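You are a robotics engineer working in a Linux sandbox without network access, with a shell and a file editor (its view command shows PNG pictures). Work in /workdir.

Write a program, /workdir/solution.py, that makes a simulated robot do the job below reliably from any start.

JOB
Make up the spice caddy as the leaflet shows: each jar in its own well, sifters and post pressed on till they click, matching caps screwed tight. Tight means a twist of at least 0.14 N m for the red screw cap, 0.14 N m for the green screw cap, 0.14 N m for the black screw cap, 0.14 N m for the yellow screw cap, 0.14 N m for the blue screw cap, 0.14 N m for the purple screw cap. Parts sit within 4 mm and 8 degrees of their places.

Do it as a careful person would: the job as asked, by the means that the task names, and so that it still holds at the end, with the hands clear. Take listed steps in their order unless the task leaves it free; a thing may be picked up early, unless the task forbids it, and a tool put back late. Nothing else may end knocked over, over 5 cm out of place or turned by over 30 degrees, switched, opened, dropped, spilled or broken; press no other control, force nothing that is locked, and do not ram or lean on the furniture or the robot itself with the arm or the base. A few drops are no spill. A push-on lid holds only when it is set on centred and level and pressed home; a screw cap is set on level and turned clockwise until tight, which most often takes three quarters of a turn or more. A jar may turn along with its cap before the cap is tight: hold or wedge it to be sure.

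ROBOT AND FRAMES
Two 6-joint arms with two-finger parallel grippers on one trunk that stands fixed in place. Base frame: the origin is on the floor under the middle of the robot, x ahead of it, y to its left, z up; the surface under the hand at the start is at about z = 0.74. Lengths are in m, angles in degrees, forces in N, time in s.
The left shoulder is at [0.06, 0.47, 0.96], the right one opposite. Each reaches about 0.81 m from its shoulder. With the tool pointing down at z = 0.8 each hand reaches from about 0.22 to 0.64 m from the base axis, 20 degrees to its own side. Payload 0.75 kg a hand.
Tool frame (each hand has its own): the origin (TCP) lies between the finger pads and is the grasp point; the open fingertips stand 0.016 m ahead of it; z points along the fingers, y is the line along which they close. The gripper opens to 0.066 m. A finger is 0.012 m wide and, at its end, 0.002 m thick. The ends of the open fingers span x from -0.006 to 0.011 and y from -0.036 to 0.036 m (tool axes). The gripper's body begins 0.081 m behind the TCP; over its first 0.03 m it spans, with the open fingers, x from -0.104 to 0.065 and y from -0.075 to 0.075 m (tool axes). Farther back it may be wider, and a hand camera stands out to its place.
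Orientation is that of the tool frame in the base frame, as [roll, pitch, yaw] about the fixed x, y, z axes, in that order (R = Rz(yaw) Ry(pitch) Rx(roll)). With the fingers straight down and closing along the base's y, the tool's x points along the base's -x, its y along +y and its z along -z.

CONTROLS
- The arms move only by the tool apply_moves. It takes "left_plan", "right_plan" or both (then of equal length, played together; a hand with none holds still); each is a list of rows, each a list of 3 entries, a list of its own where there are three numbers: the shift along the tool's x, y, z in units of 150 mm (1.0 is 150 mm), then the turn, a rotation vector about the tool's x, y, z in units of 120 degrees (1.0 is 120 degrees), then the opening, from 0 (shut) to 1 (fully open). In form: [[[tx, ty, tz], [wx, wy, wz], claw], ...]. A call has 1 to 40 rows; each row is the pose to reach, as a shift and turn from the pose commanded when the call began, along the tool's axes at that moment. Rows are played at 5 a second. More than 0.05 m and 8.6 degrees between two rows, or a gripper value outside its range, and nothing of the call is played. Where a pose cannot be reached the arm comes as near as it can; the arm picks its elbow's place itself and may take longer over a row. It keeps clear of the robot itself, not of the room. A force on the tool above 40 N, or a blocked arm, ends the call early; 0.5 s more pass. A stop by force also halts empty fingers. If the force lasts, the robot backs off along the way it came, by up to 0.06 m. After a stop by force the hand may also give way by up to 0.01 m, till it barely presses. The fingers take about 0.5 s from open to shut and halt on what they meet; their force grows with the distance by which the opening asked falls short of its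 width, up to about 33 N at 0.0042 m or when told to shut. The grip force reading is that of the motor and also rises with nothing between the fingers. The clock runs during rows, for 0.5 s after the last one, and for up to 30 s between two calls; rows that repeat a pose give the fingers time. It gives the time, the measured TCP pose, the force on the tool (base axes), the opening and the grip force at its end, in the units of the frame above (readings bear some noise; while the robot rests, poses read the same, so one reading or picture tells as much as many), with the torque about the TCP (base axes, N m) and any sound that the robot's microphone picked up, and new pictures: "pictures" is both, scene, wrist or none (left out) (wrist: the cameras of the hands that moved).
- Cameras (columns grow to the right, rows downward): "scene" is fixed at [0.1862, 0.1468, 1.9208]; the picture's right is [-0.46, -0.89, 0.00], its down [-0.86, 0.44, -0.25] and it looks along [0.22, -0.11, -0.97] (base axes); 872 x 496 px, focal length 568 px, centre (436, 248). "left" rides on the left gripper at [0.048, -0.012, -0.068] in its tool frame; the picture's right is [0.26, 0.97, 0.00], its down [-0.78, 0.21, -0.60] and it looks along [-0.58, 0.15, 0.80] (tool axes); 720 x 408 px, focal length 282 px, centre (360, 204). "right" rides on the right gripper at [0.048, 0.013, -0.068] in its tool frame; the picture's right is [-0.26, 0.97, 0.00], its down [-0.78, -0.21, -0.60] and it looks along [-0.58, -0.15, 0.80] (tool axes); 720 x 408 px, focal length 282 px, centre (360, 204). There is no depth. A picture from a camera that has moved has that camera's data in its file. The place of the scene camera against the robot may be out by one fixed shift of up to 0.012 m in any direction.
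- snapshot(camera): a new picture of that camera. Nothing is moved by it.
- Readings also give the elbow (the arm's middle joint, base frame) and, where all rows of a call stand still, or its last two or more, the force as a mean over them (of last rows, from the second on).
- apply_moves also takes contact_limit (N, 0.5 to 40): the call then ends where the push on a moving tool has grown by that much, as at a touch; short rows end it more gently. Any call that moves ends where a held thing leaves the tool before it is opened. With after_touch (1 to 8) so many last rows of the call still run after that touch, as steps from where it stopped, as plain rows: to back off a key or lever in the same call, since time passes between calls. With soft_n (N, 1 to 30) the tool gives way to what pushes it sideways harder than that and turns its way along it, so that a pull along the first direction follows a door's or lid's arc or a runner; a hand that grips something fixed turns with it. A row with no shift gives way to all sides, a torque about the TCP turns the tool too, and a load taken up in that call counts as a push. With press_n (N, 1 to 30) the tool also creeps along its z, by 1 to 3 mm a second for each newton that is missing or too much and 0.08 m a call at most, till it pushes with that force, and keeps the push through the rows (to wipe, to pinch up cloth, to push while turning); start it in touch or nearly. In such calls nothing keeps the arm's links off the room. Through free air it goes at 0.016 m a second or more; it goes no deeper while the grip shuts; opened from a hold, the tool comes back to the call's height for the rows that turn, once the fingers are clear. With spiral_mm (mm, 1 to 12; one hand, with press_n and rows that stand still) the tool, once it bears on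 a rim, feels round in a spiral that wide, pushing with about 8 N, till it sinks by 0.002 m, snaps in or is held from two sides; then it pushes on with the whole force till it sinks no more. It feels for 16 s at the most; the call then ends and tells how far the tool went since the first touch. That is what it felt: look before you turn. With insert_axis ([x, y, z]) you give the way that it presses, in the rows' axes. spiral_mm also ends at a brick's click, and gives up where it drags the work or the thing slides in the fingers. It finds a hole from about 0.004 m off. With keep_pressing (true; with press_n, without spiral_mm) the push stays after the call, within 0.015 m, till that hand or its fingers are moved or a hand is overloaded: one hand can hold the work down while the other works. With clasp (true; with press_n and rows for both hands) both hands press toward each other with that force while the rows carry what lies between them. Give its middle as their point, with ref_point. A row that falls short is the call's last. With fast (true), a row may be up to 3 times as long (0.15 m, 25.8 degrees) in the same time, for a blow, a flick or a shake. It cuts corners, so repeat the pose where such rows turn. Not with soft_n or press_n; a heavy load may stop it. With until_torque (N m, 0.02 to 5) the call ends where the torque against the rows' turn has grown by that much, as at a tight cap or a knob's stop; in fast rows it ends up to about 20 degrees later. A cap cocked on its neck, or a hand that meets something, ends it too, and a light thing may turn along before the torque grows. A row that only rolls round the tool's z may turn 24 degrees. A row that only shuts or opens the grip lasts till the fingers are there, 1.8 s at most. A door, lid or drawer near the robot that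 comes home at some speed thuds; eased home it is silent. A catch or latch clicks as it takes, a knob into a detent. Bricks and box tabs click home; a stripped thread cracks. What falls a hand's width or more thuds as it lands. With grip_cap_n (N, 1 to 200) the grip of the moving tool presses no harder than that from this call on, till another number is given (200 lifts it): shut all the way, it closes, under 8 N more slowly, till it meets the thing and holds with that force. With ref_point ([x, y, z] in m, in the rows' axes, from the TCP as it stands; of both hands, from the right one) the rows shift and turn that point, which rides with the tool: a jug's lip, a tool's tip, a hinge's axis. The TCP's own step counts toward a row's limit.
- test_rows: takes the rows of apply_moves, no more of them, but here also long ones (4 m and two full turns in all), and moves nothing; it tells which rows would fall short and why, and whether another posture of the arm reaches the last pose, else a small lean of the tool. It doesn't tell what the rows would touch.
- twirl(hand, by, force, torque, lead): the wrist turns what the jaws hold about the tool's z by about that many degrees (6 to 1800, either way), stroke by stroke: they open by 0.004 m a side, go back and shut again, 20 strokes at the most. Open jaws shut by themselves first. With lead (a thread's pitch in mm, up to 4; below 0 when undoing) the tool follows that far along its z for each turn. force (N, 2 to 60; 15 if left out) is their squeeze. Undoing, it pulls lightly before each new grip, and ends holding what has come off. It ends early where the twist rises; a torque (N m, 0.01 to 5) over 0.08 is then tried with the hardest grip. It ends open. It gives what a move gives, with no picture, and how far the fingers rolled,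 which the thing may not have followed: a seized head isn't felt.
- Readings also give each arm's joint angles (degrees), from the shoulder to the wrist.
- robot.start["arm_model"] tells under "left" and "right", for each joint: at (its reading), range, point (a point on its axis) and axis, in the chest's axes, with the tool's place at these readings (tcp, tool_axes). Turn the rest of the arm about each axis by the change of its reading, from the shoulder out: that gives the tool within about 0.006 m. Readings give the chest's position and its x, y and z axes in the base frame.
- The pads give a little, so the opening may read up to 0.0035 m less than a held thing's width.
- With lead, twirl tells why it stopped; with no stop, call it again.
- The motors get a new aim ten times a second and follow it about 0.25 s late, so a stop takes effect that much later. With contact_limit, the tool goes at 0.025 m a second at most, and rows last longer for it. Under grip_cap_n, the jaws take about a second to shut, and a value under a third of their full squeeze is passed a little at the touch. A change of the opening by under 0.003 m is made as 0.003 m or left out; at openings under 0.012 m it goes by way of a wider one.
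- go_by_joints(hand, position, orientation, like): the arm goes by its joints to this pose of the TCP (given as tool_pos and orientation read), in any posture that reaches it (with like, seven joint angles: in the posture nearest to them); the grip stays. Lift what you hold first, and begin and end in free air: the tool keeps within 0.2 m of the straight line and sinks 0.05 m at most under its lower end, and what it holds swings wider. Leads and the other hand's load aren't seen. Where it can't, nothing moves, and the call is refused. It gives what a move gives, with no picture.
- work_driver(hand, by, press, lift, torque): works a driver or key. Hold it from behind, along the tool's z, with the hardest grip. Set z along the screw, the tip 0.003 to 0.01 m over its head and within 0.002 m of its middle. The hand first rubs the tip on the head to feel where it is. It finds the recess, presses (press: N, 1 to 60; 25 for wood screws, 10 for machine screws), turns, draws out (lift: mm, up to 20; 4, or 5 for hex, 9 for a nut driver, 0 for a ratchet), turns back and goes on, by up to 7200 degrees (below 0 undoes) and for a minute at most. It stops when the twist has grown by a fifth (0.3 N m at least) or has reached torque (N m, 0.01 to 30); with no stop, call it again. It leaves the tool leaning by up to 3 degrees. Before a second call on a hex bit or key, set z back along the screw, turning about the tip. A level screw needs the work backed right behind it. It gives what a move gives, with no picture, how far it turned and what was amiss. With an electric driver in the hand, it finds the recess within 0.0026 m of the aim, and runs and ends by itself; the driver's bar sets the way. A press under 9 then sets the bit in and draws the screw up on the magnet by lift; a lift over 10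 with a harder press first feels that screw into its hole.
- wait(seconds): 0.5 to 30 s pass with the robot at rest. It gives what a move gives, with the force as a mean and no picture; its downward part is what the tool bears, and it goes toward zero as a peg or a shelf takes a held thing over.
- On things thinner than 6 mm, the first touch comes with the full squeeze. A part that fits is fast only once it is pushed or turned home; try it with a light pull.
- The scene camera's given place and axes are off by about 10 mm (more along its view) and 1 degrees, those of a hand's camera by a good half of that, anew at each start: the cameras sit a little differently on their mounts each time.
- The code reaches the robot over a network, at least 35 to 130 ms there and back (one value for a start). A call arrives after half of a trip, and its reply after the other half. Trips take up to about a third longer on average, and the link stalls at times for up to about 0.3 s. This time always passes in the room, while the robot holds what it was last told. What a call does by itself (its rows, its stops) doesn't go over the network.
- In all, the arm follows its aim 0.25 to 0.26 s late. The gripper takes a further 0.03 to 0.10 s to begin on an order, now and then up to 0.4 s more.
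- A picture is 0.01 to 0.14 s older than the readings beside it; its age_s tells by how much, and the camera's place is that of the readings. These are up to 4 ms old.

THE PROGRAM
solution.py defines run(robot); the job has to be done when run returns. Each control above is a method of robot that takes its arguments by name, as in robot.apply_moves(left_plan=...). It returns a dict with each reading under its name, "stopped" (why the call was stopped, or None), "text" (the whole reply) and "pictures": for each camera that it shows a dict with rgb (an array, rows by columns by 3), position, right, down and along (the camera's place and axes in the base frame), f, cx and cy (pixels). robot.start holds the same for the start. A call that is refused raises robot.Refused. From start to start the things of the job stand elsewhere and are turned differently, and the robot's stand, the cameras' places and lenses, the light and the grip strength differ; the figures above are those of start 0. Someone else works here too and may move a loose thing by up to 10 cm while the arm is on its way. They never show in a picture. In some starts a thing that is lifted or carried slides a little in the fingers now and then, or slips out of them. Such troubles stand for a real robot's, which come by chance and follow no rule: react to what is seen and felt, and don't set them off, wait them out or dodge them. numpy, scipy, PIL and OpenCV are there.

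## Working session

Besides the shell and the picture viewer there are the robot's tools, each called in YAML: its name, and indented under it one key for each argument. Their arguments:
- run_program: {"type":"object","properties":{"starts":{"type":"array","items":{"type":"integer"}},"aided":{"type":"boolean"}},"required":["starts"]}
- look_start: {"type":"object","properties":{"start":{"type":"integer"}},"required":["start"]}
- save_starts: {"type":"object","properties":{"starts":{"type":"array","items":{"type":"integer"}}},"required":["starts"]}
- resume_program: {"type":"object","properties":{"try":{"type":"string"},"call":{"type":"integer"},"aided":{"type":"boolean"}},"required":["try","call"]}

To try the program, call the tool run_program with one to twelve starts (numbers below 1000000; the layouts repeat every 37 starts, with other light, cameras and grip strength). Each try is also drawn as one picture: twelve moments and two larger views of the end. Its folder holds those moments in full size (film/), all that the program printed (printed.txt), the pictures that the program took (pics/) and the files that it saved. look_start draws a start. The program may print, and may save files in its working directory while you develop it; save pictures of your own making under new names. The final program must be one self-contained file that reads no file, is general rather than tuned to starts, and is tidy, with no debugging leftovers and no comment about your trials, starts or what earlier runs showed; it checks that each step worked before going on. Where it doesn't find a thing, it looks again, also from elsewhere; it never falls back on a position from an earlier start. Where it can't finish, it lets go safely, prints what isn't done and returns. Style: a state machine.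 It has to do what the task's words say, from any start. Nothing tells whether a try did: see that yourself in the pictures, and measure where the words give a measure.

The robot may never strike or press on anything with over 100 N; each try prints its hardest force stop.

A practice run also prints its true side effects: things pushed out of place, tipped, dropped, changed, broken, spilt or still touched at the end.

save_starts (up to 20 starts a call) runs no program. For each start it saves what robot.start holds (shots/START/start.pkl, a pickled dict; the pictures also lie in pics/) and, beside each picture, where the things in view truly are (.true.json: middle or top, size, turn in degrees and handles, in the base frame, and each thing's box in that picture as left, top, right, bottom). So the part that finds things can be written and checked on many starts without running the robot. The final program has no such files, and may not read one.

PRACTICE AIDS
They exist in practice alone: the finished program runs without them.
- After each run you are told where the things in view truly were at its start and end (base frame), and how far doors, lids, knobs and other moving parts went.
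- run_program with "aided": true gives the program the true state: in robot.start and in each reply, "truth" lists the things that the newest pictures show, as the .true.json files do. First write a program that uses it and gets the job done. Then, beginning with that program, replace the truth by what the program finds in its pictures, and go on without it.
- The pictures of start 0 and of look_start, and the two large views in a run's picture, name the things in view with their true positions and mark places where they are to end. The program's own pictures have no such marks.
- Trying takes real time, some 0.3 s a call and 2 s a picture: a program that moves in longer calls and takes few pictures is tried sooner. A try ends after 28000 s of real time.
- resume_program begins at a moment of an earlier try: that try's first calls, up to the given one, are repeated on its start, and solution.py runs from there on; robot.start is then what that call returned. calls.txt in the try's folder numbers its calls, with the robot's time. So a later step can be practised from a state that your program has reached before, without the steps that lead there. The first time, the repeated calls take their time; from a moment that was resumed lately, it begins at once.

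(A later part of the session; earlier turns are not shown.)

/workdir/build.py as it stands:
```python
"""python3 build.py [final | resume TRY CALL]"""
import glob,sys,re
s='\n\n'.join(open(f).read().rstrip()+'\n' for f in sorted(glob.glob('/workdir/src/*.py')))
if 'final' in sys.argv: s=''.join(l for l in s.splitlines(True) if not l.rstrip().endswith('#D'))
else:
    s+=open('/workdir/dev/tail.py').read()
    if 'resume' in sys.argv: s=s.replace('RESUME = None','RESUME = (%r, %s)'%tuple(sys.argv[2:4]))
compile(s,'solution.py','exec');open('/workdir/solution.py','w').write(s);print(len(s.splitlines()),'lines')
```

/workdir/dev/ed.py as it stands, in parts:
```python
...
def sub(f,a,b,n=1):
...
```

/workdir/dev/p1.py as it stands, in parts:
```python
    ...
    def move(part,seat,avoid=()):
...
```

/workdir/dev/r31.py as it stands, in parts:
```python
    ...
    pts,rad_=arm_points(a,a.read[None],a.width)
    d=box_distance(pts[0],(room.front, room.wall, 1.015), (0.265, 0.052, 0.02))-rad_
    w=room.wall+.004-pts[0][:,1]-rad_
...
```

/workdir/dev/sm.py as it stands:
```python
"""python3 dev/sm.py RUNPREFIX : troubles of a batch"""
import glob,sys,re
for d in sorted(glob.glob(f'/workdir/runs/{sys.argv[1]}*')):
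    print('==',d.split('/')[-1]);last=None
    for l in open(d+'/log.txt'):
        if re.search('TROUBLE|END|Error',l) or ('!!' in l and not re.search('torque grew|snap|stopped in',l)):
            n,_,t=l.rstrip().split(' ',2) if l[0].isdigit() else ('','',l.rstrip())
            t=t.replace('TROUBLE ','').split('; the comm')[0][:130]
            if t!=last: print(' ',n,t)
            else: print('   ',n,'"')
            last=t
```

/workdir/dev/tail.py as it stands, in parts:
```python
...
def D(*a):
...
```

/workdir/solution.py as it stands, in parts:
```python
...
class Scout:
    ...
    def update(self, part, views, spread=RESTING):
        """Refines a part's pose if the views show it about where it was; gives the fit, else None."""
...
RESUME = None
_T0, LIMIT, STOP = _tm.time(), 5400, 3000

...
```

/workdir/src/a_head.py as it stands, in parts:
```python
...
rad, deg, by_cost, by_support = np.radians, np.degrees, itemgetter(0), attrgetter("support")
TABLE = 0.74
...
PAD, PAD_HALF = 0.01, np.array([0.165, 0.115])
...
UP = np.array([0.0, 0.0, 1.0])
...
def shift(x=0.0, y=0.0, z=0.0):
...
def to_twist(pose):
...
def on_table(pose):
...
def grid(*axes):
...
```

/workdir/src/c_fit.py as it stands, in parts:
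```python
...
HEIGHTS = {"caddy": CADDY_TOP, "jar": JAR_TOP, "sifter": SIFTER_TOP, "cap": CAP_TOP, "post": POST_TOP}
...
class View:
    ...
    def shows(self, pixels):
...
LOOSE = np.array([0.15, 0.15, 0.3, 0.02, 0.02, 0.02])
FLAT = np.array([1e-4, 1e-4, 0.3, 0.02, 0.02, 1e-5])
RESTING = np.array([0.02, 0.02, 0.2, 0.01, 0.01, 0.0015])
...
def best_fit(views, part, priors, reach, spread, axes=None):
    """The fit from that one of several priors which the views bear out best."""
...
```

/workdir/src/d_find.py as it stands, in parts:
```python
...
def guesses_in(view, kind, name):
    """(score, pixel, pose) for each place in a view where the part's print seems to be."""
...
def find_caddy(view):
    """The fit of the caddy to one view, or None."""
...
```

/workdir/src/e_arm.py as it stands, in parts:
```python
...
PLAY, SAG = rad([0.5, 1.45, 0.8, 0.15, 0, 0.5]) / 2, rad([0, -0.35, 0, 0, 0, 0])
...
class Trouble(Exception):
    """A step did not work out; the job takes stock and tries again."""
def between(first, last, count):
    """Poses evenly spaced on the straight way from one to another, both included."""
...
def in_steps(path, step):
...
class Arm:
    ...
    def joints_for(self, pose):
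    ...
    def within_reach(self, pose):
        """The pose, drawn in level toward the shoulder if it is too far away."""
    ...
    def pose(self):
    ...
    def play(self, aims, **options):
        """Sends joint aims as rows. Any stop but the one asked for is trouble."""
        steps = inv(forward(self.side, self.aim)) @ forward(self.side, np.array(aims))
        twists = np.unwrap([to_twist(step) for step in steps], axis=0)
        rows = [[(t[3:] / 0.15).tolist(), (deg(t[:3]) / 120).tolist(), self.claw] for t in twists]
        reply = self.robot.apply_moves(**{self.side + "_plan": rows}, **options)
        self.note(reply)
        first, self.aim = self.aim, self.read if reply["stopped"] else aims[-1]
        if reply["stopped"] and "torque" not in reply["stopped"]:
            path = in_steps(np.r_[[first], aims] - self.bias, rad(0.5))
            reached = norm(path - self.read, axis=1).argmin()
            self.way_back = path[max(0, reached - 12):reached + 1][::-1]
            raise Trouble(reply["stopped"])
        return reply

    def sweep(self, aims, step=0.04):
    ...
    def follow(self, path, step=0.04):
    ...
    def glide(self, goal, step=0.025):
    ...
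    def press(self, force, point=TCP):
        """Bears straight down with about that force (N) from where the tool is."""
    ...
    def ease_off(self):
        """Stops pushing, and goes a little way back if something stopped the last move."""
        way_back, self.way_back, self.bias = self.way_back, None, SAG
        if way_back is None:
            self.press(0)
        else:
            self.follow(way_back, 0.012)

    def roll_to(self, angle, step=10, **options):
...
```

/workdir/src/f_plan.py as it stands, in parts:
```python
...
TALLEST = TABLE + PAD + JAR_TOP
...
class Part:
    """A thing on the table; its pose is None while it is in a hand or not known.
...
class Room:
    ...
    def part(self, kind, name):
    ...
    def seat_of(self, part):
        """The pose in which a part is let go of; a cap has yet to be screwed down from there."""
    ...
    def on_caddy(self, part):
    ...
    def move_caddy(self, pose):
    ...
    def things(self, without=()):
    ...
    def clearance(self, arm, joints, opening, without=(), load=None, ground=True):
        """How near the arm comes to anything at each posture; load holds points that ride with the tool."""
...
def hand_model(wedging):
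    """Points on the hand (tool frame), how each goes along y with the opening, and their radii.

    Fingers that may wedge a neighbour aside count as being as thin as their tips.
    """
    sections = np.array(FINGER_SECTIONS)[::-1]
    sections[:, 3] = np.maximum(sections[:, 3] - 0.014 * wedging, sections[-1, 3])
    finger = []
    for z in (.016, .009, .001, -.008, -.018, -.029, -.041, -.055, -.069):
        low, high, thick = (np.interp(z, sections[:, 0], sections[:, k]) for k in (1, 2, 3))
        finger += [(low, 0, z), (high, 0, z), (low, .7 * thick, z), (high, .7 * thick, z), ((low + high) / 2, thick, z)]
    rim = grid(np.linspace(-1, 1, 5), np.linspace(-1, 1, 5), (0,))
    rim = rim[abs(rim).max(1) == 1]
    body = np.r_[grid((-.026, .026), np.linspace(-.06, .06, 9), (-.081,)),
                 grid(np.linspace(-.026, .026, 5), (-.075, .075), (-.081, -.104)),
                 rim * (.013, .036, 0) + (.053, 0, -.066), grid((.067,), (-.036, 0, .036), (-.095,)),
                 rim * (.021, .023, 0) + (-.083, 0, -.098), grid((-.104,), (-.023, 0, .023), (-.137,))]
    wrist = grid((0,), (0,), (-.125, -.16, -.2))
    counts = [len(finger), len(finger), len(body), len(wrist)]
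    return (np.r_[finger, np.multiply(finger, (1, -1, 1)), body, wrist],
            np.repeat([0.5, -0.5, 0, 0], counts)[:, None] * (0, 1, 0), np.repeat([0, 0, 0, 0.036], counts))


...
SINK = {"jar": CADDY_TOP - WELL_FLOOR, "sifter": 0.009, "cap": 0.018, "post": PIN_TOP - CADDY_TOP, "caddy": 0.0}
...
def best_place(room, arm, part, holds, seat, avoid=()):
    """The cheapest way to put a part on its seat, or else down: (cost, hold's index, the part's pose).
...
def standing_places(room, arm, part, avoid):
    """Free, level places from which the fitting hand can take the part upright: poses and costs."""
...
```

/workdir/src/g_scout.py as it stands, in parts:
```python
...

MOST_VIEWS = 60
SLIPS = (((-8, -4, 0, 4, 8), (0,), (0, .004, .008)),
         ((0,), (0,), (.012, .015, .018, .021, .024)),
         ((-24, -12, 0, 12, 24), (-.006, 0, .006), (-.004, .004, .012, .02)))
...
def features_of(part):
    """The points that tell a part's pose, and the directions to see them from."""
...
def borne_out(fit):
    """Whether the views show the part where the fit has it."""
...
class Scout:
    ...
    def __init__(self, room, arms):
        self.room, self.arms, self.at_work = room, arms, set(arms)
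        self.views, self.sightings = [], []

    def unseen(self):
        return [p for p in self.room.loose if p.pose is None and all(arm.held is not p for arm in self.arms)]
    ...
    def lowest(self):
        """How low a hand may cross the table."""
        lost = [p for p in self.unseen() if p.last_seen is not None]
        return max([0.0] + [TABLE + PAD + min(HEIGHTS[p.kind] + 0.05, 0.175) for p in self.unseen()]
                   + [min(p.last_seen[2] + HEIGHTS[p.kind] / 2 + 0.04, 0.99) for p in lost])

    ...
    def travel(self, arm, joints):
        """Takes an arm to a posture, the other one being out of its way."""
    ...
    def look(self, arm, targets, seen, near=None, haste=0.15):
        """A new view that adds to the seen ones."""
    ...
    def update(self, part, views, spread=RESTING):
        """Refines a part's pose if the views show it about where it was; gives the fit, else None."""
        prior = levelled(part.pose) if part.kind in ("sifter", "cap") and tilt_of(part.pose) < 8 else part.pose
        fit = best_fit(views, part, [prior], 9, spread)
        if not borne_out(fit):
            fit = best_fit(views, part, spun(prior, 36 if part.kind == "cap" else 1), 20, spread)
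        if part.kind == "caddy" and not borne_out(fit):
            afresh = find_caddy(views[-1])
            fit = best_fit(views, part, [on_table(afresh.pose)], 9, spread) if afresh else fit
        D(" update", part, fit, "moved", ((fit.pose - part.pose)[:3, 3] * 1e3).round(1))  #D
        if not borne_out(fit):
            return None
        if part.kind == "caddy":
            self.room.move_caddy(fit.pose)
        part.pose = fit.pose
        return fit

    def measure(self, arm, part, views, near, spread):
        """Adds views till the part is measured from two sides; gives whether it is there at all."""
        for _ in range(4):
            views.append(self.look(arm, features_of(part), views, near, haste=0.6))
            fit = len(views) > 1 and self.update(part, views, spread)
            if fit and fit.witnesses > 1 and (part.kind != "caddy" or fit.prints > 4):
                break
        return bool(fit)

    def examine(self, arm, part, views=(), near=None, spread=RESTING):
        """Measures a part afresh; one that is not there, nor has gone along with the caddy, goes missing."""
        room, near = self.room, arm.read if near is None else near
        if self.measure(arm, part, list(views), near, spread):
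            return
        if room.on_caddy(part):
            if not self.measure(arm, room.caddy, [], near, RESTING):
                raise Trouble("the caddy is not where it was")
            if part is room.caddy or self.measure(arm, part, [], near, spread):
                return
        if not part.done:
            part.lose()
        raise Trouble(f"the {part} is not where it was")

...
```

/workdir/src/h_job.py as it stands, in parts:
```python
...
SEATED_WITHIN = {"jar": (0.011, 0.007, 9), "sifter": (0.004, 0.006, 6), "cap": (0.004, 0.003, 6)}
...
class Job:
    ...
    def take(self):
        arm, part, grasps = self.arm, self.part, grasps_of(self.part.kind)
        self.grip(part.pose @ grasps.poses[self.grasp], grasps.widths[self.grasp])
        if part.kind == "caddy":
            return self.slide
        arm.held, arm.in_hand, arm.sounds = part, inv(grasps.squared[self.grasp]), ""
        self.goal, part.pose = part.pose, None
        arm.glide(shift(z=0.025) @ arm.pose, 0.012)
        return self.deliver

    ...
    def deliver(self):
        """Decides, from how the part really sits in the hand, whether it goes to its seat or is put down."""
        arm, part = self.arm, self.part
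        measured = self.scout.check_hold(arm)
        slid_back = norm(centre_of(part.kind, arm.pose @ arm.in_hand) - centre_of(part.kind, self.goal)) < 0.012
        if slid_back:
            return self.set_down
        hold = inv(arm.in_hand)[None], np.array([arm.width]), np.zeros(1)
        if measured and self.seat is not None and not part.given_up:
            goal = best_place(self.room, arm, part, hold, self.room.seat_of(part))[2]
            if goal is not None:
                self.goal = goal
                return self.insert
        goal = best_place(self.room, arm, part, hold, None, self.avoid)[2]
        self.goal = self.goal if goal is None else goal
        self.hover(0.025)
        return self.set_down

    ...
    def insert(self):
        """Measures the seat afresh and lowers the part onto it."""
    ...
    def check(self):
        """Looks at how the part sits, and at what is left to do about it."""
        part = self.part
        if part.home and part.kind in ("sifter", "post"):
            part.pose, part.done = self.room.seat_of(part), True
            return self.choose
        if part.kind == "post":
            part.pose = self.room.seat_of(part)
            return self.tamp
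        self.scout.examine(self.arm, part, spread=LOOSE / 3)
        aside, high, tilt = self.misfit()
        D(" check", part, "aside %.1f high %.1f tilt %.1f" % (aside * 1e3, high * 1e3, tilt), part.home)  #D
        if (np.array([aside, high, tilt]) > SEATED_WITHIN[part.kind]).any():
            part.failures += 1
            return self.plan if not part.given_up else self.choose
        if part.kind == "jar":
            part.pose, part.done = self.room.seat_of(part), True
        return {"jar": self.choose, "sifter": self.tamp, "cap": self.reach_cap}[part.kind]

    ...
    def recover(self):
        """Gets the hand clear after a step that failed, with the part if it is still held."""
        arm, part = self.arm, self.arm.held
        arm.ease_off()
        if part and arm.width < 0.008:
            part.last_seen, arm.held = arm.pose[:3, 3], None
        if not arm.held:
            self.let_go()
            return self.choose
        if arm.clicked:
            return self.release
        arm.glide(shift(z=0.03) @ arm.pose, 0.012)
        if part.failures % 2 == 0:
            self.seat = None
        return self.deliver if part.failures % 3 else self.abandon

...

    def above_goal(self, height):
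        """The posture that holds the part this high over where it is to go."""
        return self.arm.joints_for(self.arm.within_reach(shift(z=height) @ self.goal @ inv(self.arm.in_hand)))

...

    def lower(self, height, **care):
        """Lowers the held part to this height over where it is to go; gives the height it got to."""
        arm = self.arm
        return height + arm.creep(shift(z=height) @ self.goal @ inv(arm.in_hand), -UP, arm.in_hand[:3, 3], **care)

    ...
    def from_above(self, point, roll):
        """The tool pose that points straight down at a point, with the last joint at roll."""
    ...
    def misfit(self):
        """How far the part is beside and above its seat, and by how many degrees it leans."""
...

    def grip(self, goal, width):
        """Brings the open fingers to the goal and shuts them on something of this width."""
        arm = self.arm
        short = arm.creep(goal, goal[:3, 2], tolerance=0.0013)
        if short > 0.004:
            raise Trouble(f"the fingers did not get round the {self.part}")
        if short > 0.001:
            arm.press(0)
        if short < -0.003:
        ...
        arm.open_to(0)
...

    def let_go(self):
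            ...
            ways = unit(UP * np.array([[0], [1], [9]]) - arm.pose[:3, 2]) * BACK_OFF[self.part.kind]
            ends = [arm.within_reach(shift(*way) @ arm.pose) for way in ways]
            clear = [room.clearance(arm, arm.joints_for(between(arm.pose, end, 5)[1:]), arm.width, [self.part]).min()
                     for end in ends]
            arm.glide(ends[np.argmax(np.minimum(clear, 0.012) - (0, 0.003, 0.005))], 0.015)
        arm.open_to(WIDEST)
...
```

```bash
cd /workdir && ls runs/025_start218/film; python3 - <<'E'
import cv2,glob,numpy as np
fs=sorted(glob.glob('runs/025_start218/film/*.png'))
for f in fs: print(f,cv2.imread(f).shape)
E
python3 dev/lg.py 025_start218 305 330 | cut -c1-420
```

```text
00_0s.png
01_28s.png
02_58s.png
03_83s.png
04_112s.png
05_145s.png
06_201s.png
07_252s.png
08_317s.png
09_394s.png
10_489s.png
11_583s.png
runs/025_start218/film/00_0s.png (400, 640, 3)
runs/025_start218/film/01_28s.png (400, 640, 3)
runs/025_start218/film/02_58s.png (400, 640, 3)
runs/025_start218/film/03_83s.png (400, 640, 3)
runs/025_start218/film/04_112s.png (400, 640, 3)
runs/025_start218/film/05_145s.png (400, 640, 3)
runs/025_start218/film/06_201s.png (400, 640, 3)
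runs/025_start218/film/07_252s.png (400, 640, 3)
runs/025_start218/film/08_317s.png (400, 640, 3)
runs/025_start218/film/09_394s.png (400, 640, 3)
runs/025_start218/film/10_489s.png (400, 640, 3)
runs/025_start218/film/11_583s.png (400, 640, 3)
311 creep 41.9/3.2 21.2/3.7 10.8/2.3 5.5/1.7 3.1/1.1 -0.0/1.3 [-2. -2. 3.]
312 grip 0.0428
314 hold pepper jar p1.0/1.0 o0.65/28 w1 [0.3596 0.6149 0.8169] t1.4 err[-1 1 0] tt0 #46 slid [-0.5 1.2 -0.3 -0.9 0.2 -0.5] 0.0428
315 !! None stopped in row 4 (left hand): the force on the tool passed its limit at 40 N (the readings are from after the stop); the commanded pose is now the m
315 TROUBLE pepper jar stopped in row 4 (left hand): the force on the tool passed its limit at 40 N (the readings are from after the stop); the commanded pose i
316 !! None stopped in row 6 (left hand): the force on the tool passed its limit at 40 N (the readings are from after the stop); the commanded pose is now the m
316 TROUBLE pepper jar stopped in row 6 (left hand): the force on the tool passed its limit at 40 N (the readings are from after the stop); the commanded pose i
318 !! None stopped in row 4 (left hand): the force on the tool passed its limit at 40 N (the readings are from after the stop); the commanded pose is now the m
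318 TROUBLE pepper jar stopped in row 4 (left hand): the force on the tool passed its limit at 40 N (the readings are from after the stop); the commanded pose i
320 !! None stopped in row 4 (left hand): the force on the tool passed its limit at 40 N (the readings are from after the stop); the commanded pose is now the m
320 TROUBLE pepper jar stopped in row 4 (left hand): the force on the tool passed its limit at 40 N (the readings are from after the stop); the commanded pose i
321 !! None stopped in row 6 (left hand): the force on the tool passed its limit at 40 N (the readings are from after the stop); the commanded pose is now the m
321 TROUBLE pepper jar stopped in row 6 (left hand): the force on the tool passed its limit at 40 N (the readings are from after the stop); the commanded pose i
323 !! None stopped in row 4 (left hand): the force on the tool passed its limit at 40 N (the readings are from after the stop); the commanded pose is now the m
323 TROUBLE pepper jar stopped in row 4 (left hand): the force on the tool passed its limit at 40 N (the readings are from after the stop); the commanded pose i
325 !! None stopped in row 4 (left hand): the force on the tool passed its limit at 40 N (the readings are from after the stop); the commanded pose is now the m
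325 TROUBLE pepper jar stopped in row 4 (left hand): the force on the tool passed its limit at 40 N (the readings are from after the stop); the commanded pose i
327 !! None stopped in row 4 (left hand): the force on the tool passed its limit at 40 N (the readings are from after the stop); the commanded pose is now the m
327 TROUBLE pepper jar stopped in row 4 (left hand): the force on the tool passed its limit at 40 N (the readings are from after the stop); the commanded pose i
329 !! None stopped in row 4 (left hand): the force on the tool passed its limit at 40 N (the readings are from after the stop); the commanded pose is now the m
329 TROUBLE pepper jar stopped in row 4 (left hand): the force on the tool passed its limit at 40 N (the readings are from after the stop); the commanded pose i
```

View /workdir/runs/025_start218/pics/000_scene.png

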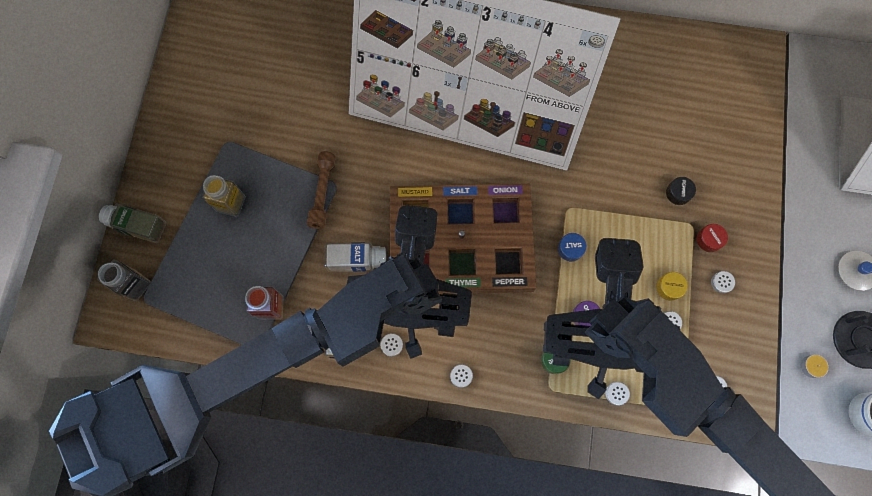

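```bash
cd /workdir && python3 - <<'E'
import cv2,numpy as np
a=cv2.imread('runs/025_start218/film/10_489s.png');b=cv2.imread('runs/025_start218/film/11_583s.png')
cv2.imwrite('v/q.png',np.hstack([a,b]))
E
grep -n "^31[3-9]\|^320" runs/025_start218/log.txt | cut -c1-100
```

```text
185:313 509 STATE deliver pepper jar left
186:314 510  hold pepper jar p1.0/1.0 o0.65/28 w1 [0.3596 0.6149 0.8169] t1.4 err[-1  1  0] tt0 #46 
187:314 510 STATE insert pepper jar left
188:315 515    !! None stopped in row 4 (left hand): the force on the tool passed its limit at 40 N 
189:315 515 TROUBLE pepper jar stopped in row 4 (left hand): the force on the tool passed its limit 
190:315 515 STATE recover pepper jar left
191:316 516    !! None stopped in row 6 (left hand): the force on the tool passed its limit at 40 N 
192:316 516 TROUBLE pepper jar stopped in row 6 (left hand): the force on the tool passed its limit 
193:316 516 STATE recover pepper jar left
194:318 519    !! None stopped in row 4 (left hand): the force on the tool passed its limit at 40 N 
195:318 519 TROUBLE pepper jar stopped in row 4 (left hand): the force on the tool passed its limit 
196:318 519 STATE recover pepper jar left
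197:320 522    !! None stopped in row 4 (left hand): the force on the tool passed its limit at 40 N 
198:320 522 TROUBLE pepper jar stopped in row 4 (left hand): the force on the tool passed its limit 
199:320 522 STATE recover pepper jar left
```

View /workdir/v/q.png

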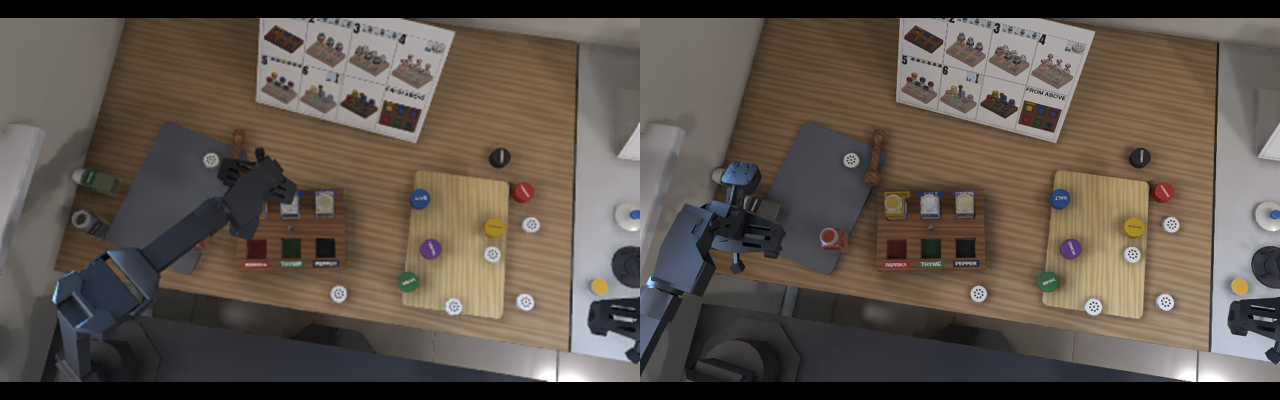

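```bash
cd /workdir && python3 dev/lg.py 025_start216 1484 1502 s | cut -c1-220; python3 - <<'E'
import sys; sys.path.insert(0,'/workdir')
from dev.cs import *
R=Run('025_start216')
for n in range(1488,1500):
    r=R.replies[n-1]
    print(n,r['left_tool_pos'],r['left_orientation'],r['left_width'],r['left_contact_force'],r['left_ft_torque'],r.get('heard'),[ (t['centre'],t['tilt']) for t in r.get('truth',[]) if 'post' in t['name']])
E
```

```text
1486 update post p0.0/0.0 o0.70/241 w2 [0.3578 0.3379 0.8191] t0.1 #283 moved [ 0.2 -2.4 -3.3]
1487 STATE take post left
1492 creep 33.1/0.6 13.2/0.9 5.5/0.5 1.7/0.6 0.1/0.4 [ 0. -0. 2.]
1493 grip 0.0303
1494 !! None stopped in row 4 (left hand): the held thing left the tool; the commanded pose is now the measured one
1494 TROUBLE post stopped in row 4 (left hand): the held thing left the tool; the commanded pose is now the measured one
1494 STATE recover post left
1495 !! None stopped in row 4 (left hand): the force on the tool passed its limit at 40 N (the readings are from after the stop); the commanded pose is now the 
1495 TROUBLE post stopped in row 4 (left hand): the force on the tool passed its limit at 40 N (the readings are from after the stop); the commanded pose is now
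1495 STATE recover post left
1499 STATE choose post left
1499 STATE search post left
1488 [0.3565, 0.3366, 0.9142] [-179.2, 0.6, 95.3] 0.053 [1.3, -0.4, 2.3] [0.07, 0.03, -0.01] None []
1489 [0.3562, 0.3363, 0.8943] [-179.2, 0.6, 95.4] 0.053 [0.3, -0.3, 2.4] [0.07, 0.04, -0.02] None []
1490 [0.3572, 0.336, 0.8866] [-179.2, 0.6, 95.4] 0.053 [0.8, 0.3, 1.6] [0.05, 0.04, -0.02] None []
1491 [0.3573, 0.3359, 0.8828] [-179.2, 0.6, 95.4] 0.053 [0.6, -0.4, 1.8] [0.04, 0.04, 0.05] None []
1492 [0.3573, 0.3368, 0.8812] [-179.5, 0.5, 95.4] 0.053 [0.2, -0.5, 2.5] [0.03, 0.08, -0.01] None []
1493 [0.3574, 0.3368, 0.8811] [-179.6, 0.6, 95.4] 0.0303 [1.9, 0.6, 3.9] [0.12, -0.06, 0.04] None []
1494 [0.3591, 0.3363, 0.9105] [179.5, 1.0, 95.3] 0.0 [-0.8, 0.1, -1.5] [-0.02, -0.08, -0.04] None []
1495 [0.3716, 0.331, 0.9089] [176.0, 2.7, 95.1] 0.0 [1.2, 0.2, 3.3] [-0.03, -0.03, -0.05] None []
1496 [0.3587, 0.3346, 0.91] [179.7, 1.0, 95.1] 0.0 [0.6, -1.5, -3.4] [-0.03, -0.02, 0.07] None []
1497 [0.359, 0.3349, 0.9105] [179.6, 1.0, 95.0] 0.0 [1.1, 0.0, 0.1] [-0.03, 0.03, -0.05] None []
1498 [0.3586, 0.3341, 0.9105] [179.7, 1.2, 95.0] 0.0121 [-0.1, -0.3, -0.6] [0.06, -0.05, 0.04] None []
1499 [0.3589, 0.3342, 0.9105] [179.7, 1.2, 95.0] 0.0658 [0.6, -0.7, 1.4] [-0.01, 0.07, 0.0] None []
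```

```bash
cd /workdir && cat dev/ed.py && python3 - <<'E'
from dev.ed import *
sub('e','''        if reply["stopped"] and "torque" not in reply["stopped"]:
            path = in_steps(np.r_[[first], aims] - self.bias, rad(0.5))
            reached = norm(path - self.read, axis=1).argmin()
            self.way_back = path[max(0, reached - 12):reached + 1][::-1]
            raise Trouble(reply["stopped"])
''','''        if reply["stopped"] and "torque" not in reply["stopped"]:
            path = in_steps(np.r_[[first], aims] - self.bias, rad(0.5))
            path = path[:norm(path - self.read, axis=1).argmin() + 1][-13:]
            path += np.outer(np.linspace(0, 1, len(path)), self.read - path[-1])
            self.way_back = None if "left the tool" in reply["stopped"] else path[::-1]
            raise Trouble(reply["stopped"])
''')
sub('e','''        """Stops pushing, and goes a little way back if something stopped the last move."""
        way_back, self.way_back, self.bias = self.way_back, None, SAG
        if way_back is None:
            self.press(0)
        else:
            self.follow(way_back, 0.012)
''','''        """Stops pushing, and goes a little way back if the last move ran into something."""
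        self.bias = SAG
        try:
            if self.way_back is None:
                self.press(0)
            else:
                self.follow(self.way_back, 0.012)
        finally:
            self.way_back = None
''')
sub('f','''grid((-.104,), (-.023, 0, .023), (-.137,))]''','''grid((-.104,), (-.023, 0, .023), (-.111, -.124, -.137))]''')
sub('f','(0.265, 0.052, 0.02)','(0.265, 0.057, 0.02)')
sub('h','''        arm.held, arm.in_hand, arm.sounds = part, inv(grasps.squared[self.grasp]), ""
        self.goal, part.pose = part.pose, None
        arm.glide(shift(z=0.025) @ arm.pose, 0.012)
''','''        height = SINK[part.kind] + 0.018 if self.room.on_caddy(part) else 0.025
        arm.held, arm.in_hand, arm.sounds = part, inv(grasps.squared[self.grasp]), ""
        self.goal, part.pose = part.pose, None
        self.lift(height)
''')
sub('h','''        arm.glide(shift(z=0.03) @ arm.pose, 0.012)
        if part.failures % 2''','''        self.lift(0.03)
        if part.failures % 2''')
sub('h','''    def lower(self, height, **care):''','''    def lift(self, height):
        """Raises the hand, drawing it away from the wall as far as the window sill demands."""
        arm, room = self.arm, self.room
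        ends = [shift(0, -aside, height) @ arm.pose for aside in (0, 0.012, 0.025, 0.045)]
        clear = [self.clearance_to(end, room.things(), ground=False) for end in ends]
        arm.glide(ends[np.argmax(np.minimum(clear, 0.012))], 0.012)

    def clearance_to(self, end, without, **options):
        """How near the arm comes to anything on the straight way to a pose."""
        arm = self.arm
        joints = arm.joints_for(between(arm.pose, arm.within_reach(end), 5)[1:])
        return self.room.clearance(arm, joints, arm.width, without, **options).min()

    def lower(self, height, **care):''')
sub('h','''            ends = [arm.within_reach(shift(*way) @ arm.pose) for way in ways]
            clear = [room.clearance(arm, arm.joints_for(between(arm.pose, end, 5)[1:]), arm.width, [self.part]).min()
                     for end in ends]
''','''            ends = [shift(*way) @ arm.pose for way in ways]
            clear = [self.clearance_to(end, [self.part]) for end in ends]
''')
sub('h','''        self.scout.examine(self.arm, part, spread=LOOSE / 3)
        aside, high, tilt = self.misfit()
        D(" check", part, "aside %.1f high %.1f tilt %.1f" % (aside * 1e3, high * 1e3, tilt), part.home)  #D
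        if (np.array([aside, high, tilt]) > SEATED_WITHIN[part.kind]).any():
            part.failures += 1
''','''        if not any(self.looks_seated() for _ in range(2)):
            part.failures += 1
''')
sub('h','''    def grip(self, goal, width):''','''    def looks_seated(self):
        self.scout.examine(self.arm, self.part, spread=LOOSE / 3)
        D(" check", self.part, np.multiply(self.misfit(), (1e3, 1e3, 1)).round(1), self.part.home)  #D
        return np.less_equal(self.misfit(), SEATED_WITHIN[self.part.kind]).all()

    def grip(self, goal, width):''')
sub('h','''        hold = inv(arm.in_hand)[None], np.array([arm.width]), np.zeros(1)
        if measured and self.seat is not None and not part.given_up:
            goal = best_place(self.room, arm, part, hold, self.room.seat_of(part))[2]
''','''        if measured and self.seat is not None and not part.given_up:
            goal = self.place_for_held(self.room.seat_of(part))
''')
sub('h','''        goal = best_place(self.room, arm, part, hold, None, self.avoid)[2]
''','''        goal = self.place_for_held(None, self.avoid)
''')
sub('h','''    def above_goal(self, height):''','''    def place_for_held(self, seat, avoid=()):
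        """The best pose for the held part, on a seat or else on the table; None if there is none."""
        arm = self.arm
        hold = inv(arm.in_hand)[None], np.array([arm.width]), np.zeros(1)
        return best_place(self.room, arm, arm.held, hold, seat, avoid)[2]

    def above_goal(self, height):''')
sub('h','''        arm, part = self.arm, self.arm.held
        places, costs = standing_places(self.room, arm, part, [self.room.caddy.pose])
        goal = self.from_above(places[costs.argmin(), :3, 3] + UP * 0.02, arm.read[5])
        self.scout.travel(arm, arm.joints_for(arm.within_reach(shift(z=HEIGHTS[part.kind]) @ goal)))
''','''        arm, part, avoid = self.arm, self.arm.held, [self.room.caddy.pose]
        place = self.place_for_held(None, avoid)
        if place is None:
            places, costs = standing_places(self.room, arm, part, avoid)
            goal, rise = self.from_above(places[costs.argmin(), :3, 3] + UP * 0.02, arm.read[5]), HEIGHTS[part.kind]
        else:
            goal, rise = place @ inv(arm.in_hand), 0.05
        self.scout.travel(arm, arm.joints_for(arm.within_reach(shift(z=rise) @ goal)))
''')
sub('g','''        self.views, self.sightings = [], []

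''','''        self.views, self.sightings, self.caddy_astray = [], [], False

''')
sub('g','''        return max([0.0] + [TABLE + PAD + min(HEIGHTS[p.kind] + 0.05, 0.175) for p in self.unseen()]
''','''        return max([(TALLEST + 0.12) * self.caddy_astray]
                   + [TABLE + PAD + min(HEIGHTS[p.kind] + 0.05, 0.175) for p in self.unseen()]
''')
sub('g','''        if part.kind == "caddy" and not borne_out(fit):
            afresh = find_caddy(views[-1])
            fit = best_fit(views, part, [on_table(afresh.pose)], 9, spread) if afresh else fit
''','')
sub('g','''            if fit and fit.witnesses > 1 and (part.kind != "caddy" or fit.prints > 4):
                break
        return bool(fit)
''','''            if fit and fit.witnesses > 1 and fit.prints >= {"caddy": 4.1, "jar": 0.5}.get(part.kind, 0):
                break
        return bool(fit)

    def seek_caddy(self, arm):
        """Looks round the caddy's last place from high up, and follows up any of its labels that shows."""
        room, views, likely = self.room, [], self.room.caddy.pose
        for _ in range(16):
            views.append(self.look(arm, features_of(Part("caddy", pose=likely)), views))
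            guesses = [on_table(pose) for view in views for _, _, pose in guesses_in(view, "caddy", "")
                       if (abs(to_twist(inv(room.caddy.pose) @ pose)) < CADDY_STRAYS).all()]
            fit = best_fit(views, room.caddy, guesses + [likely], 20, FLAT)
            D(" seek", len(guesses), fit)  #D
            if fit.prints > 3.4:
                room.move_caddy(fit.pose)
                self.caddy_astray = False
                return
            likely = fit.pose if fit.prints else shift(*room.chance.uniform(-0.08, 0.08, 2)) @ room.caddy.pose
        raise Trouble("the caddy is not where it was")
''')
sub('g','''        if self.measure(arm, part, list(views), near, spread):
            return
        if room.on_caddy(part):
            if not self.measure(arm, room.caddy, [], near, RESTING):
                raise Trouble("the caddy is not where it was")
            if part is room.caddy or self.measure(arm, part, [], near, spread):
                return
        if not part.done:
''','''        if not self.caddy_astray and self.measure(arm, part, list(views), near, spread):
            return
        if room.on_caddy(part) or self.caddy_astray:
            self.caddy_astray = True
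            self.seek_caddy(arm)
            if self.measure(arm, part, [], near, spread):
                return
        if part in room.loose and not part.done:
''')
sub('g','''MOST_VIEWS = 60
''','''MOST_VIEWS = 60
CADDY_STRAYS = (0.4, 0.4, 1.0, 0.2, 0.2, 0.03)
''')
E
grep -n "def update" -A16 src/g_scout.py; grep -n "find_caddy" src/*; python3 build.py; python3 dev/lint.py
```

```text
import glob
def sub(f,a,b,n=1):
    f=f if '/' in f else glob.glob(f'/workdir/src/{f}_*.py')[0]
    s=open(f).read();assert s.count(a)>=1 and (n==0 or s.count(a)==n),(f,a,s.count(a));open(f,'w').write(s.replace(a,b))
def cut(f,a,b,new):
    f=f if '/' in f else glob.glob(f'/workdir/src/{f}_*.py')[0]
    s=open(f).read();i=s.index(a);j=s.index(b,i+1) if b else len(s);open(f,'w').write(s[:i]+new+s[j:])
188:    def update(self, part, views, spread=RESTING):
189-        """Refines a part's pose if the views show it about where it was; gives the fit, else None."""
190-        prior = levelled(part.pose) if part.kind in ("sifter", "cap") and tilt_of(part.pose) < 8 else part.pose
191-        fit = best_fit(views, part, [prior], 9, spread)
192-        if not borne_out(fit):
193-            fit = best_fit(views, part, spun(prior, 36 if part.kind == "cap" else 1), 20, spread)
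194-        D(" update", part, fit, "moved", ((fit.pose - part.pose)[:3, 3] * 1e3).round(1))  #D
195-        if not borne_out(fit):
196-            return None
197-        if part.kind == "caddy":
198-            self.room.move_caddy(fit.pose)
199-        part.pose = fit.pose
200-        return fit
201-
202-    def measure(self, arm, part, views, near, spread):
203-        """Adds views till the part is measured from two sides; gives whether it is there at all."""
204-        for _ in range(4):
src/d_find.py:85:def find_caddy(view):
src/g_scout.py:131:            fit = find_caddy(seen[-1])
2529 lines
unused []
long lines 12
```

```bash
cd /workdir && cat build.py; sed -n 278,284p runs/025_start225/calls.txt | cut -c1-150; grep -n "STATE choose" runs/025_start218/log.txt | tail -3;  grep -n "STATE choose" runs/025_start225/log.txt | head -8
```

```text
"""python3 build.py [final | resume TRY CALL]"""
import glob,sys,re
s='\n\n'.join(open(f).read().rstrip()+'\n' for f in sorted(glob.glob('/workdir/src/*.py')))
if 'final' in sys.argv: s=''.join(l for l in s.splitlines(True) if not l.rstrip().endswith('#D'))
else:
    s+=open('/workdir/dev/tail.py').read()
    if 'resume' in sys.argv: s=s.replace('RESUME = None','RESUME = (%r, %s)'%tuple(sys.argv[2:4]))
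compile(s,'solution.py','exec');open('/workdir/solution.py','w').write(s);print(len(s.splitlines()),'lines')
278 486.8 s apply_moves
279 487.9 s apply_moves
280 488.7 s apply_moves
281 491.0 s apply_moves
282 491.9 s apply_moves
283 492.9 s apply_moves
284 493.7 s apply_moves
136:218 379 STATE choose onion jar left
157:262 439 STATE choose salt jar left
177:299 489 STATE choose mustard jar left
1:0 0 STATE choose caddy left
60:88 196 STATE choose caddy left
75:114 256 STATE choose thyme jar left
86:137 285 STATE choose caddy left
111:189 354 STATE choose onion jar left
159:280 489 STATE choose salt jar left
195:341 590 STATE choose mustard jar left
228:413 682 STATE choose salt jar left
```

```bash
cd /workdir && python3 build.py resume 025_start225 280 && sed -i 's/_tm.time(), 5400, 3000/_tm.time(), 1500, 480/' solution.py && grep -n "_T0, LIMIT" solution.py
```

```text
2529 lines
2508:_T0, LIMIT, STOP = _tm.time(), 1500, 480
```

resume_program:
  try: "025_start225"
  call: 280
  aided: true

```text
start 225: the program ran to its end; ended at 764 s after 201 calls; force stops 0; side effects: sc pepper is still touched; picture: runs/026_start225/film.png
truly, at the start (base frame, m): spice caddy middle [0.53, 0.083, 0.769], turned -85.0 degrees; square paprika jar middle [0.376, 0.625, 0.762], turned 2.0 degrees; square thyme jar middle [0.518, 0.286, 0.792], turned 90.0 degrees; square pepper jar middle [0.352, 0.427, 0.802], turned 50.0 degrees; square mustard jar middle [0.51, 0.495, 0.802], turned -81.0 degrees; square salt jar middle [0.417, 0.359, 0.802], turned 78.0 degrees; square onion jar middle [0.474, 0.556, 0.802], turned -92.0 degrees; sifter middle [0.412, -0.247, 0.756], turned 132.0 degrees; red screw cap middle [0.66, -0.307, 0.753],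 turned 96.0 degrees; sifter middle [0.332, -0.266, 0.756], turned 139.0 degrees; green screw cap middle [0.327, 0.027, 0.753], turned 86.0 degrees; sifter middle [0.57, -0.139, 0.756], turned -103.0 degrees; black screw cap middle [0.633, -0.377, 0.753], turned -50.0 degrees; sifter middle [0.351, -0.402, 0.746], turned -138.0 degrees; yellow screw cap middle [0.496, -0.319, 0.763], turned -90.0 degrees; sifter middle [0.55, -0.21, 0.756], turned 50.0 degrees
truly, at the end (base frame, m): spice caddy middle [0.4, 0.178, 0.769], turned -86.0 degrees; square paprika jar middle [0.376, 0.625, 0.762], turned 2.0 degrees; square thyme jar middle [0.355, 0.176, 0.802], turned 94.0 degrees; square pepper jar middle [0.494, 0.236, 0.959], turned 65.0 degrees; square mustard jar middle [0.441, 0.262, 0.802], turned -86.0 degrees; square salt jar middle [0.446, 0.181, 0.802], turned 4.0 degrees; square onion jar middle [0.452, 0.102, 0.802], turned 4.0 degrees; sifter middle [0.412, -0.247, 0.756], turned 132.0 degrees; red screw cap middle [0.66, -0.307, 0.753], turned 96.0 degrees; sifter middle [0.332, -0.266, 0.756], turned 139.0 degrees; green screw cap middle [0.446, 0.496, 0.763], turned -159.0 degrees; sifter middle [0.57, -0.139, 0.756], turned -103.0 degrees; black screw cap middle [0.633, -0.377, 0.753], turned -50.0 degrees; sifter middle [0.351, -0.402, 0.746], turned -138.0 degrees; yellow screw cap middle [0.496, -0.319, 0.763], turned -90.0 degrees; sifter middle [0.55, -0.21, 0.756], turned 50.0 degrees
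                                            ^^^^^^^^^^^^^^^^^^^^^^^^^^^^^^^
TimeoutError: dev limit
```

```bash
cd /workdir && python3 dev/lg.py 026_start225 280 480 | grep -v "creep\|grip" | cut -c1-170
```

```text
280 plans mustard jar [(0.1, 'left', 0, True)]
284 update mustard jar p0.9/1.0 o0.83/66 w2 [0.5153 0.4968 0.8018] t1.1 err[5 2 0] tt0 #0 moved [ 2.3 -0.1 -0.2]
293 hold mustard jar p1.0/1.0 o0.88/37 w1 [0.5125 0.4987 0.8247] t1.1 err[5 2 0] tt0 #1 slid [ 0.5 1.7 0.1 -1. 0.2 -0.2] 0.0429
297 update caddy p0.0/4.0 o0.00/0 w0 [0.4517 0.1814 0.759 ] t0.3 err[51 4 1] tt0 #4 moved [0. 0. 0.]
299 update caddy p0.0/6.5 o0.00/0 w0 [0.4517 0.1814 0.759 ] t0.3 err[51 4 1] tt0 #6 moved [0. 0. 0.]
301 update caddy p0.0/8.5 o0.00/0 w0 [0.4517 0.1814 0.759 ] t0.3 err[51 4 1] tt0 #8 moved [0. 0. 0.]
303 seek 0 p0.0/2.0 o0.00/0 w0 [0.4517 0.1814 0.759 ] t0.3 err[51 4 1] tt0 #9
305 seek 2 p2.0/2.0 o0.00/0 w1 [0.4078 0.1787 0.7584] t0.0 err[7 2 0] tt0 #10
307 seek 3 p4.0/4.0 o0.00/0 w2 [0.4074 0.1787 0.7584] t0.0 err[6 2 0] tt0 #11
312 update caddy p3.5/3.5 o0.00/0 w2 [0.4077 0.1784 0.7586] t0.1 err[7 1 0] tt0 #12 moved [ 0.3 -0.2 0.2]
314 update caddy p6.0/6.5 o0.00/0 w3 [0.4077 0.1784 0.7586] t0.0 err[7 1 0] tt0 #13 moved [-0. -0. 0.]
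316 hold mustard jar p1.0/1.0 o0.86/37 w1 [0.4484 0.2642 0.8478] t0.3 err[6 1 0] tt1 #15 slid [ 0.1 0. 0.1 0. -0. 0. ] 0.0429
337 update mustard jar p0.0/0.0 o0.72/50 w2 [0.4502 0.26 0.8019] t6.1 err[ 9 -1 0] tt0 #16 moved [ 8.2 -5.2 -0.2]
339 update mustard jar p0.0/0.0 o0.73/89 w3 [0.4517 0.2617 0.8017] t6.8 err[11 1 0] tt0 #17 moved [ 3.1 3.8 -0.1]
341 update mustard jar p0.5/1.0 o0.48/126 w2 [0.4503 0.2634 0.8017] t5.1 err[9 2 0] tt0 #19 moved [-2.9 3.5 -0.2]
343 seek 3 p4.0/6.0 o0.00/0 w1 [0.4074 0.1787 0.7584] t0.0 err[6 2 0] tt0 #20
347 update mustard jar p1.5/1.5 o0.59/85 w2 [0.4476 0.2625 0.8029] t2.0 err[7 2 1] tt0 #21 moved [-8. 1.8 1.1]
347 check mustard jar [2.7 1. 2. ] False
347 berth [0.407 0.179] thyme cap
347 plans thyme cap [(5.4, 'right', 10, False), (3.6, 'left', -10, False)]
351 update thyme cap p2.0/2.0 o0.57/97 w2 [0.3322 0.0242 0.7536] t1.8 err[7 1 1] tt0 #22 moved [-3.4 -2.9 0.6]
361 hold thyme cap p1.0/1.0 o0.84/32 w1 [0.3328 0.0242 0.7769] t0.7 err[8 1 0] tt0 #23 slid [-0.1 -1. 0.1 -0.1 -0.3 0.2] 0.0443
363 hold thyme cap p1.0/1.0 o0.70/32 w1 [0.4483 0.4915 0.7864] t2.3 err[5 1 0] tt2 #26 slid [ 0.5 -1.6 0.4 -0. 0. 0.5] 0.0443
371 update thyme cap p1.0/1.0 o0.76/32 w1 [0.451 0.4979 0.7611] t0.6 err[ 5 2 -2] tt0 #27 moved [ 0.3 0.5 -1.9]
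371 plans salt jar [(0.3, 'left', 0, True)]
375 update salt jar p1.0/1.0 o0.73/66 w2 [0.4539 0.3801 0.8019] t1.4 err[6 1 0] tt0 #28 moved [ 3.2 -1. -2.1]
386 hold salt jar p1.0/1.0 o0.79/36 w1 [0.453 0.3807 0.8267] t1.2 err[6 2 0] tt0 #29 slid [ 0.4 2.2 -0.4 0. 0.3 -0.7] 0.0429
390 update caddy p3.0/3.5 o0.00/0 w2 [0.4072 0.1796 0.759 ] t0.2 err[7 2 1] tt0 #31 moved [-0.2 1. 0.6]
393 update caddy p3.9/4.5 o0.00/0 w3 [0.4075 0.1793 0.7584] t0.2 err[7 1 0] tt0 #32 moved [ 0.3 -0.5 -0.7]
395 update caddy p4.9/5.5 o0.00/0 w4 [0.4074 0.1792 0.7585] t0.2 err[7 1 0] tt0 #33 moved [-0.1 -0. 0.1]
397 hold salt jar p1.0/1.0 o0.88/36 w1 [0.4516 0.1821 0.8458] t0.4 err[7 1 0] tt1 #34 slid [-0. 0.1 0.2 0. -0.1 -0. ] 0.0429
417 update salt jar p2.0/2.0 o0.70/94 w2 [0.4528 0.1827 0.8025] t1.1 err[7 2 0] tt0 #36 moved [1.4 0.1 0.1]
417 check salt jar [0.5 0.2 1.1] False
417 plans thyme jar [(0.1, 'left', 0, True)]
421 update thyme jar p1.0/1.0 o0.77/67 w2 [0.5497 0.4008 0.8018] t0.9 err[6 2 0] tt0 #37 moved [ 2.4 0.8 -1.6]
431 hold thyme jar p1.0/1.0 o0.85/36 w1 [0.5481 0.4009 0.823 ] t1.0 err[6 2 0] tt0 #38 slid [ 0.5 1.9 -0.1 -0. 0.4 0.4] 0.0429
435 update caddy p4.9/5.0 o0.00/0 w2 [0.4073 0.1794 0.7589] t0.2 err[7 1 1] tt0 #40 moved [-0.2 0.3 0.4]
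437 hold thyme jar p1.0/1.0 o0.75/35 w1 [0.3617 0.1754 0.8477] t1.0 err[8 0 0] tt1 #41 slid [ 0.6 0.1 0.6 -0. -0. 0. ] 0.0429
460 update thyme jar p2.0/2.0 o0.68/94 w2 [0.3615 0.1766 0.802 ] t0.5 err[7 1 0] tt0 #43 moved [-0.2 1.5 -0.4]
460 check thyme jar [ 1.1 -0.4 0.5] False
460 plans pepper jar [(0.1, 'left', 0, True)]
464 update pepper jar p1.0/1.0 o0.76/66 w2 [0.3583 0.4272 0.8015] t1.0 err[ 6 0 -1] tt0 #44 moved [ 2.3 -0.3 -0.5]
473 hold pepper jar p1.0/1.0 o0.85/36 w1 [0.3581 0.4271 0.828 ] t0.5 err[6 0 0] tt0 #45 slid [ 0.7 1.8 0.2 0.1 0.3 -0.9] 0.0429
478 update caddy p2.5/2.5 o0.00/0 w2 [0.4074 0.1788 0.759 ] t0.3 err[7 1 1] tt0 #47 moved [ 0.1 -0.7 0.1]
480 update caddy p3.5/3.5 o0.00/0 w3 [0.4073 0.179 0.7588] t0.2 err[7 1 0] tt0 #48 moved [-0.2 0.2 -0.2]
```

```bash
cd /workdir && python3 - <<'E'
from dev.ed import *
cut('g','''    def measure(self, arm, part, views, near, spread):''','''    def seek_caddy''','''    def measure(self, arm, part, views, near, spread):
        """Adds views till the part is measured from two sides; gives whether it is there at all.

        A jar's outline alone is too vague to build on, so each of its fits begins anew.
        """
        prior = part.pose
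        for _ in range(4):
            if part.kind == "jar":
                part.pose = prior
            views.append(self.look(arm, features_of(part), views, near, haste=0.6))
            fit = len(views) > 1 and self.update(part, views, spread)
            if fit and fit.witnesses > 1 and fit.prints >= {"caddy": 4.1, "jar": 0.5}.get(part.kind, 0):
                break
        return bool(fit)

''')
E
python3 build.py resume 025_start218 299 && sed -i 's/_tm.time(), 5400, 3000/_tm.time(), 1500, 560/' solution.py
```

```text
2535 lines
```

resume_program:
  try: "025_start218"
  call: 299
  aided: true

```text
start 218: the program ran to its end; ended at 840 s after 262 calls; force stops 0; side effects: none; picture: runs/027_start218/film.png
truly, at the start (base frame, m): spice caddy middle [0.529, 0.056, 0.769], turned -80.0 degrees; square paprika jar middle [0.358, 0.365, 0.802], turned 9.0 degrees; square thyme jar middle [0.469, 0.641, 0.762], turned -98.0 degrees; square pepper jar middle [0.361, 0.613, 0.792], turned 154.0 degrees; square mustard jar middle [0.532, 0.477, 0.802], turned -96.0 degrees; square salt jar middle [0.467, 0.235, 0.762], turned 10.0 degrees; square onion jar middle [0.31, 0.226, 0.792], turned -171.0 degrees; sifter middle [0.327, 0.147, 0.746], turned -49.0 degrees; red screw cap middle [0.599, -0.383, 0.753], turned 38.0 degrees; sifter middle [0.304, -0.24, 0.756], turned -120.0 degrees; green screw cap middle [0.342, -0.131, 0.763], turned 121.0 degrees; sifter middle [0.436, -0.319, 0.756], turned 58.0 degrees; black screw cap middle [0.679, -0.323, 0.753], turned -179.0 degrees; sifter middle [0.524, -0.409, 0.746], turned 151.0 degrees; yellow screw cap middle [0.498, -0.315, 0.763], turned -89.0 degrees; sifter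 middle [0.293, 0.022, 0.746], turned 80.0 degrees
truly, at the end (base frame, m): spice caddy middle [0.422, 0.154, 0.769], turned -80.0 degrees; square paprika jar middle [0.363, 0.225, 0.802], turned -80.0 degrees; square thyme jar middle [0.377, 0.146, 0.802], turned 10.0 degrees; square pepper jar middle [0.392, 0.067, 0.802], turned 10.0 degrees; square mustard jar middle [0.454, 0.24, 0.802], turned -170.0 degrees; square salt jar middle [0.467, 0.161, 0.802], turned 100.0 degrees; square onion jar middle [0.481, 0.083, 0.802], turned -170.0 degrees; sifter middle [0.467, 0.161, 0.851], turned -95.0 degrees; red screw cap middle [0.599, -0.383, 0.753], turned 38.0 degrees; sifter middle [0.304, -0.24, 0.756], turned -120.0 degrees; green screw cap middle [0.342, -0.131, 0.763], turned 121.0 degrees; sifter middle [0.436, -0.319, 0.756], turned 58.0 degrees; black screw cap middle [0.679, -0.323, 0.753], turned -179.0 degrees; sifter middle [0.524, -0.409, 0.746], turned 151.0 degrees; yellow screw cap middle [0.498, -0.315, 0.763], turned -89.0 degrees; sifter middle [0.481, 0.083, 0.851], turned 54.0 degrees
                                            ^^^^^^^^^^^^^^^^^^^^^^^^^^^^^^^
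TimeoutError: dev limit
```

```bash
cd /workdir && python3 dev/sm.py 027 | cut -c1-200; python3 build.py && rm -rf src_bak_025 && cp -r src src_bak_028 && df -h /workdir | tail -1
```

```text
== 027_start218
       if _tm.time() - _T0 > LIMIT or _S['n'] > STOP or _S.get('tr', 0) > 20: raise TimeoutError('dev limit')
   TimeoutError: dev limit
  561 END real 358 cpu 26 rss 104
2535 lines
/dev/vda        252G   14G   68G  17% /
```

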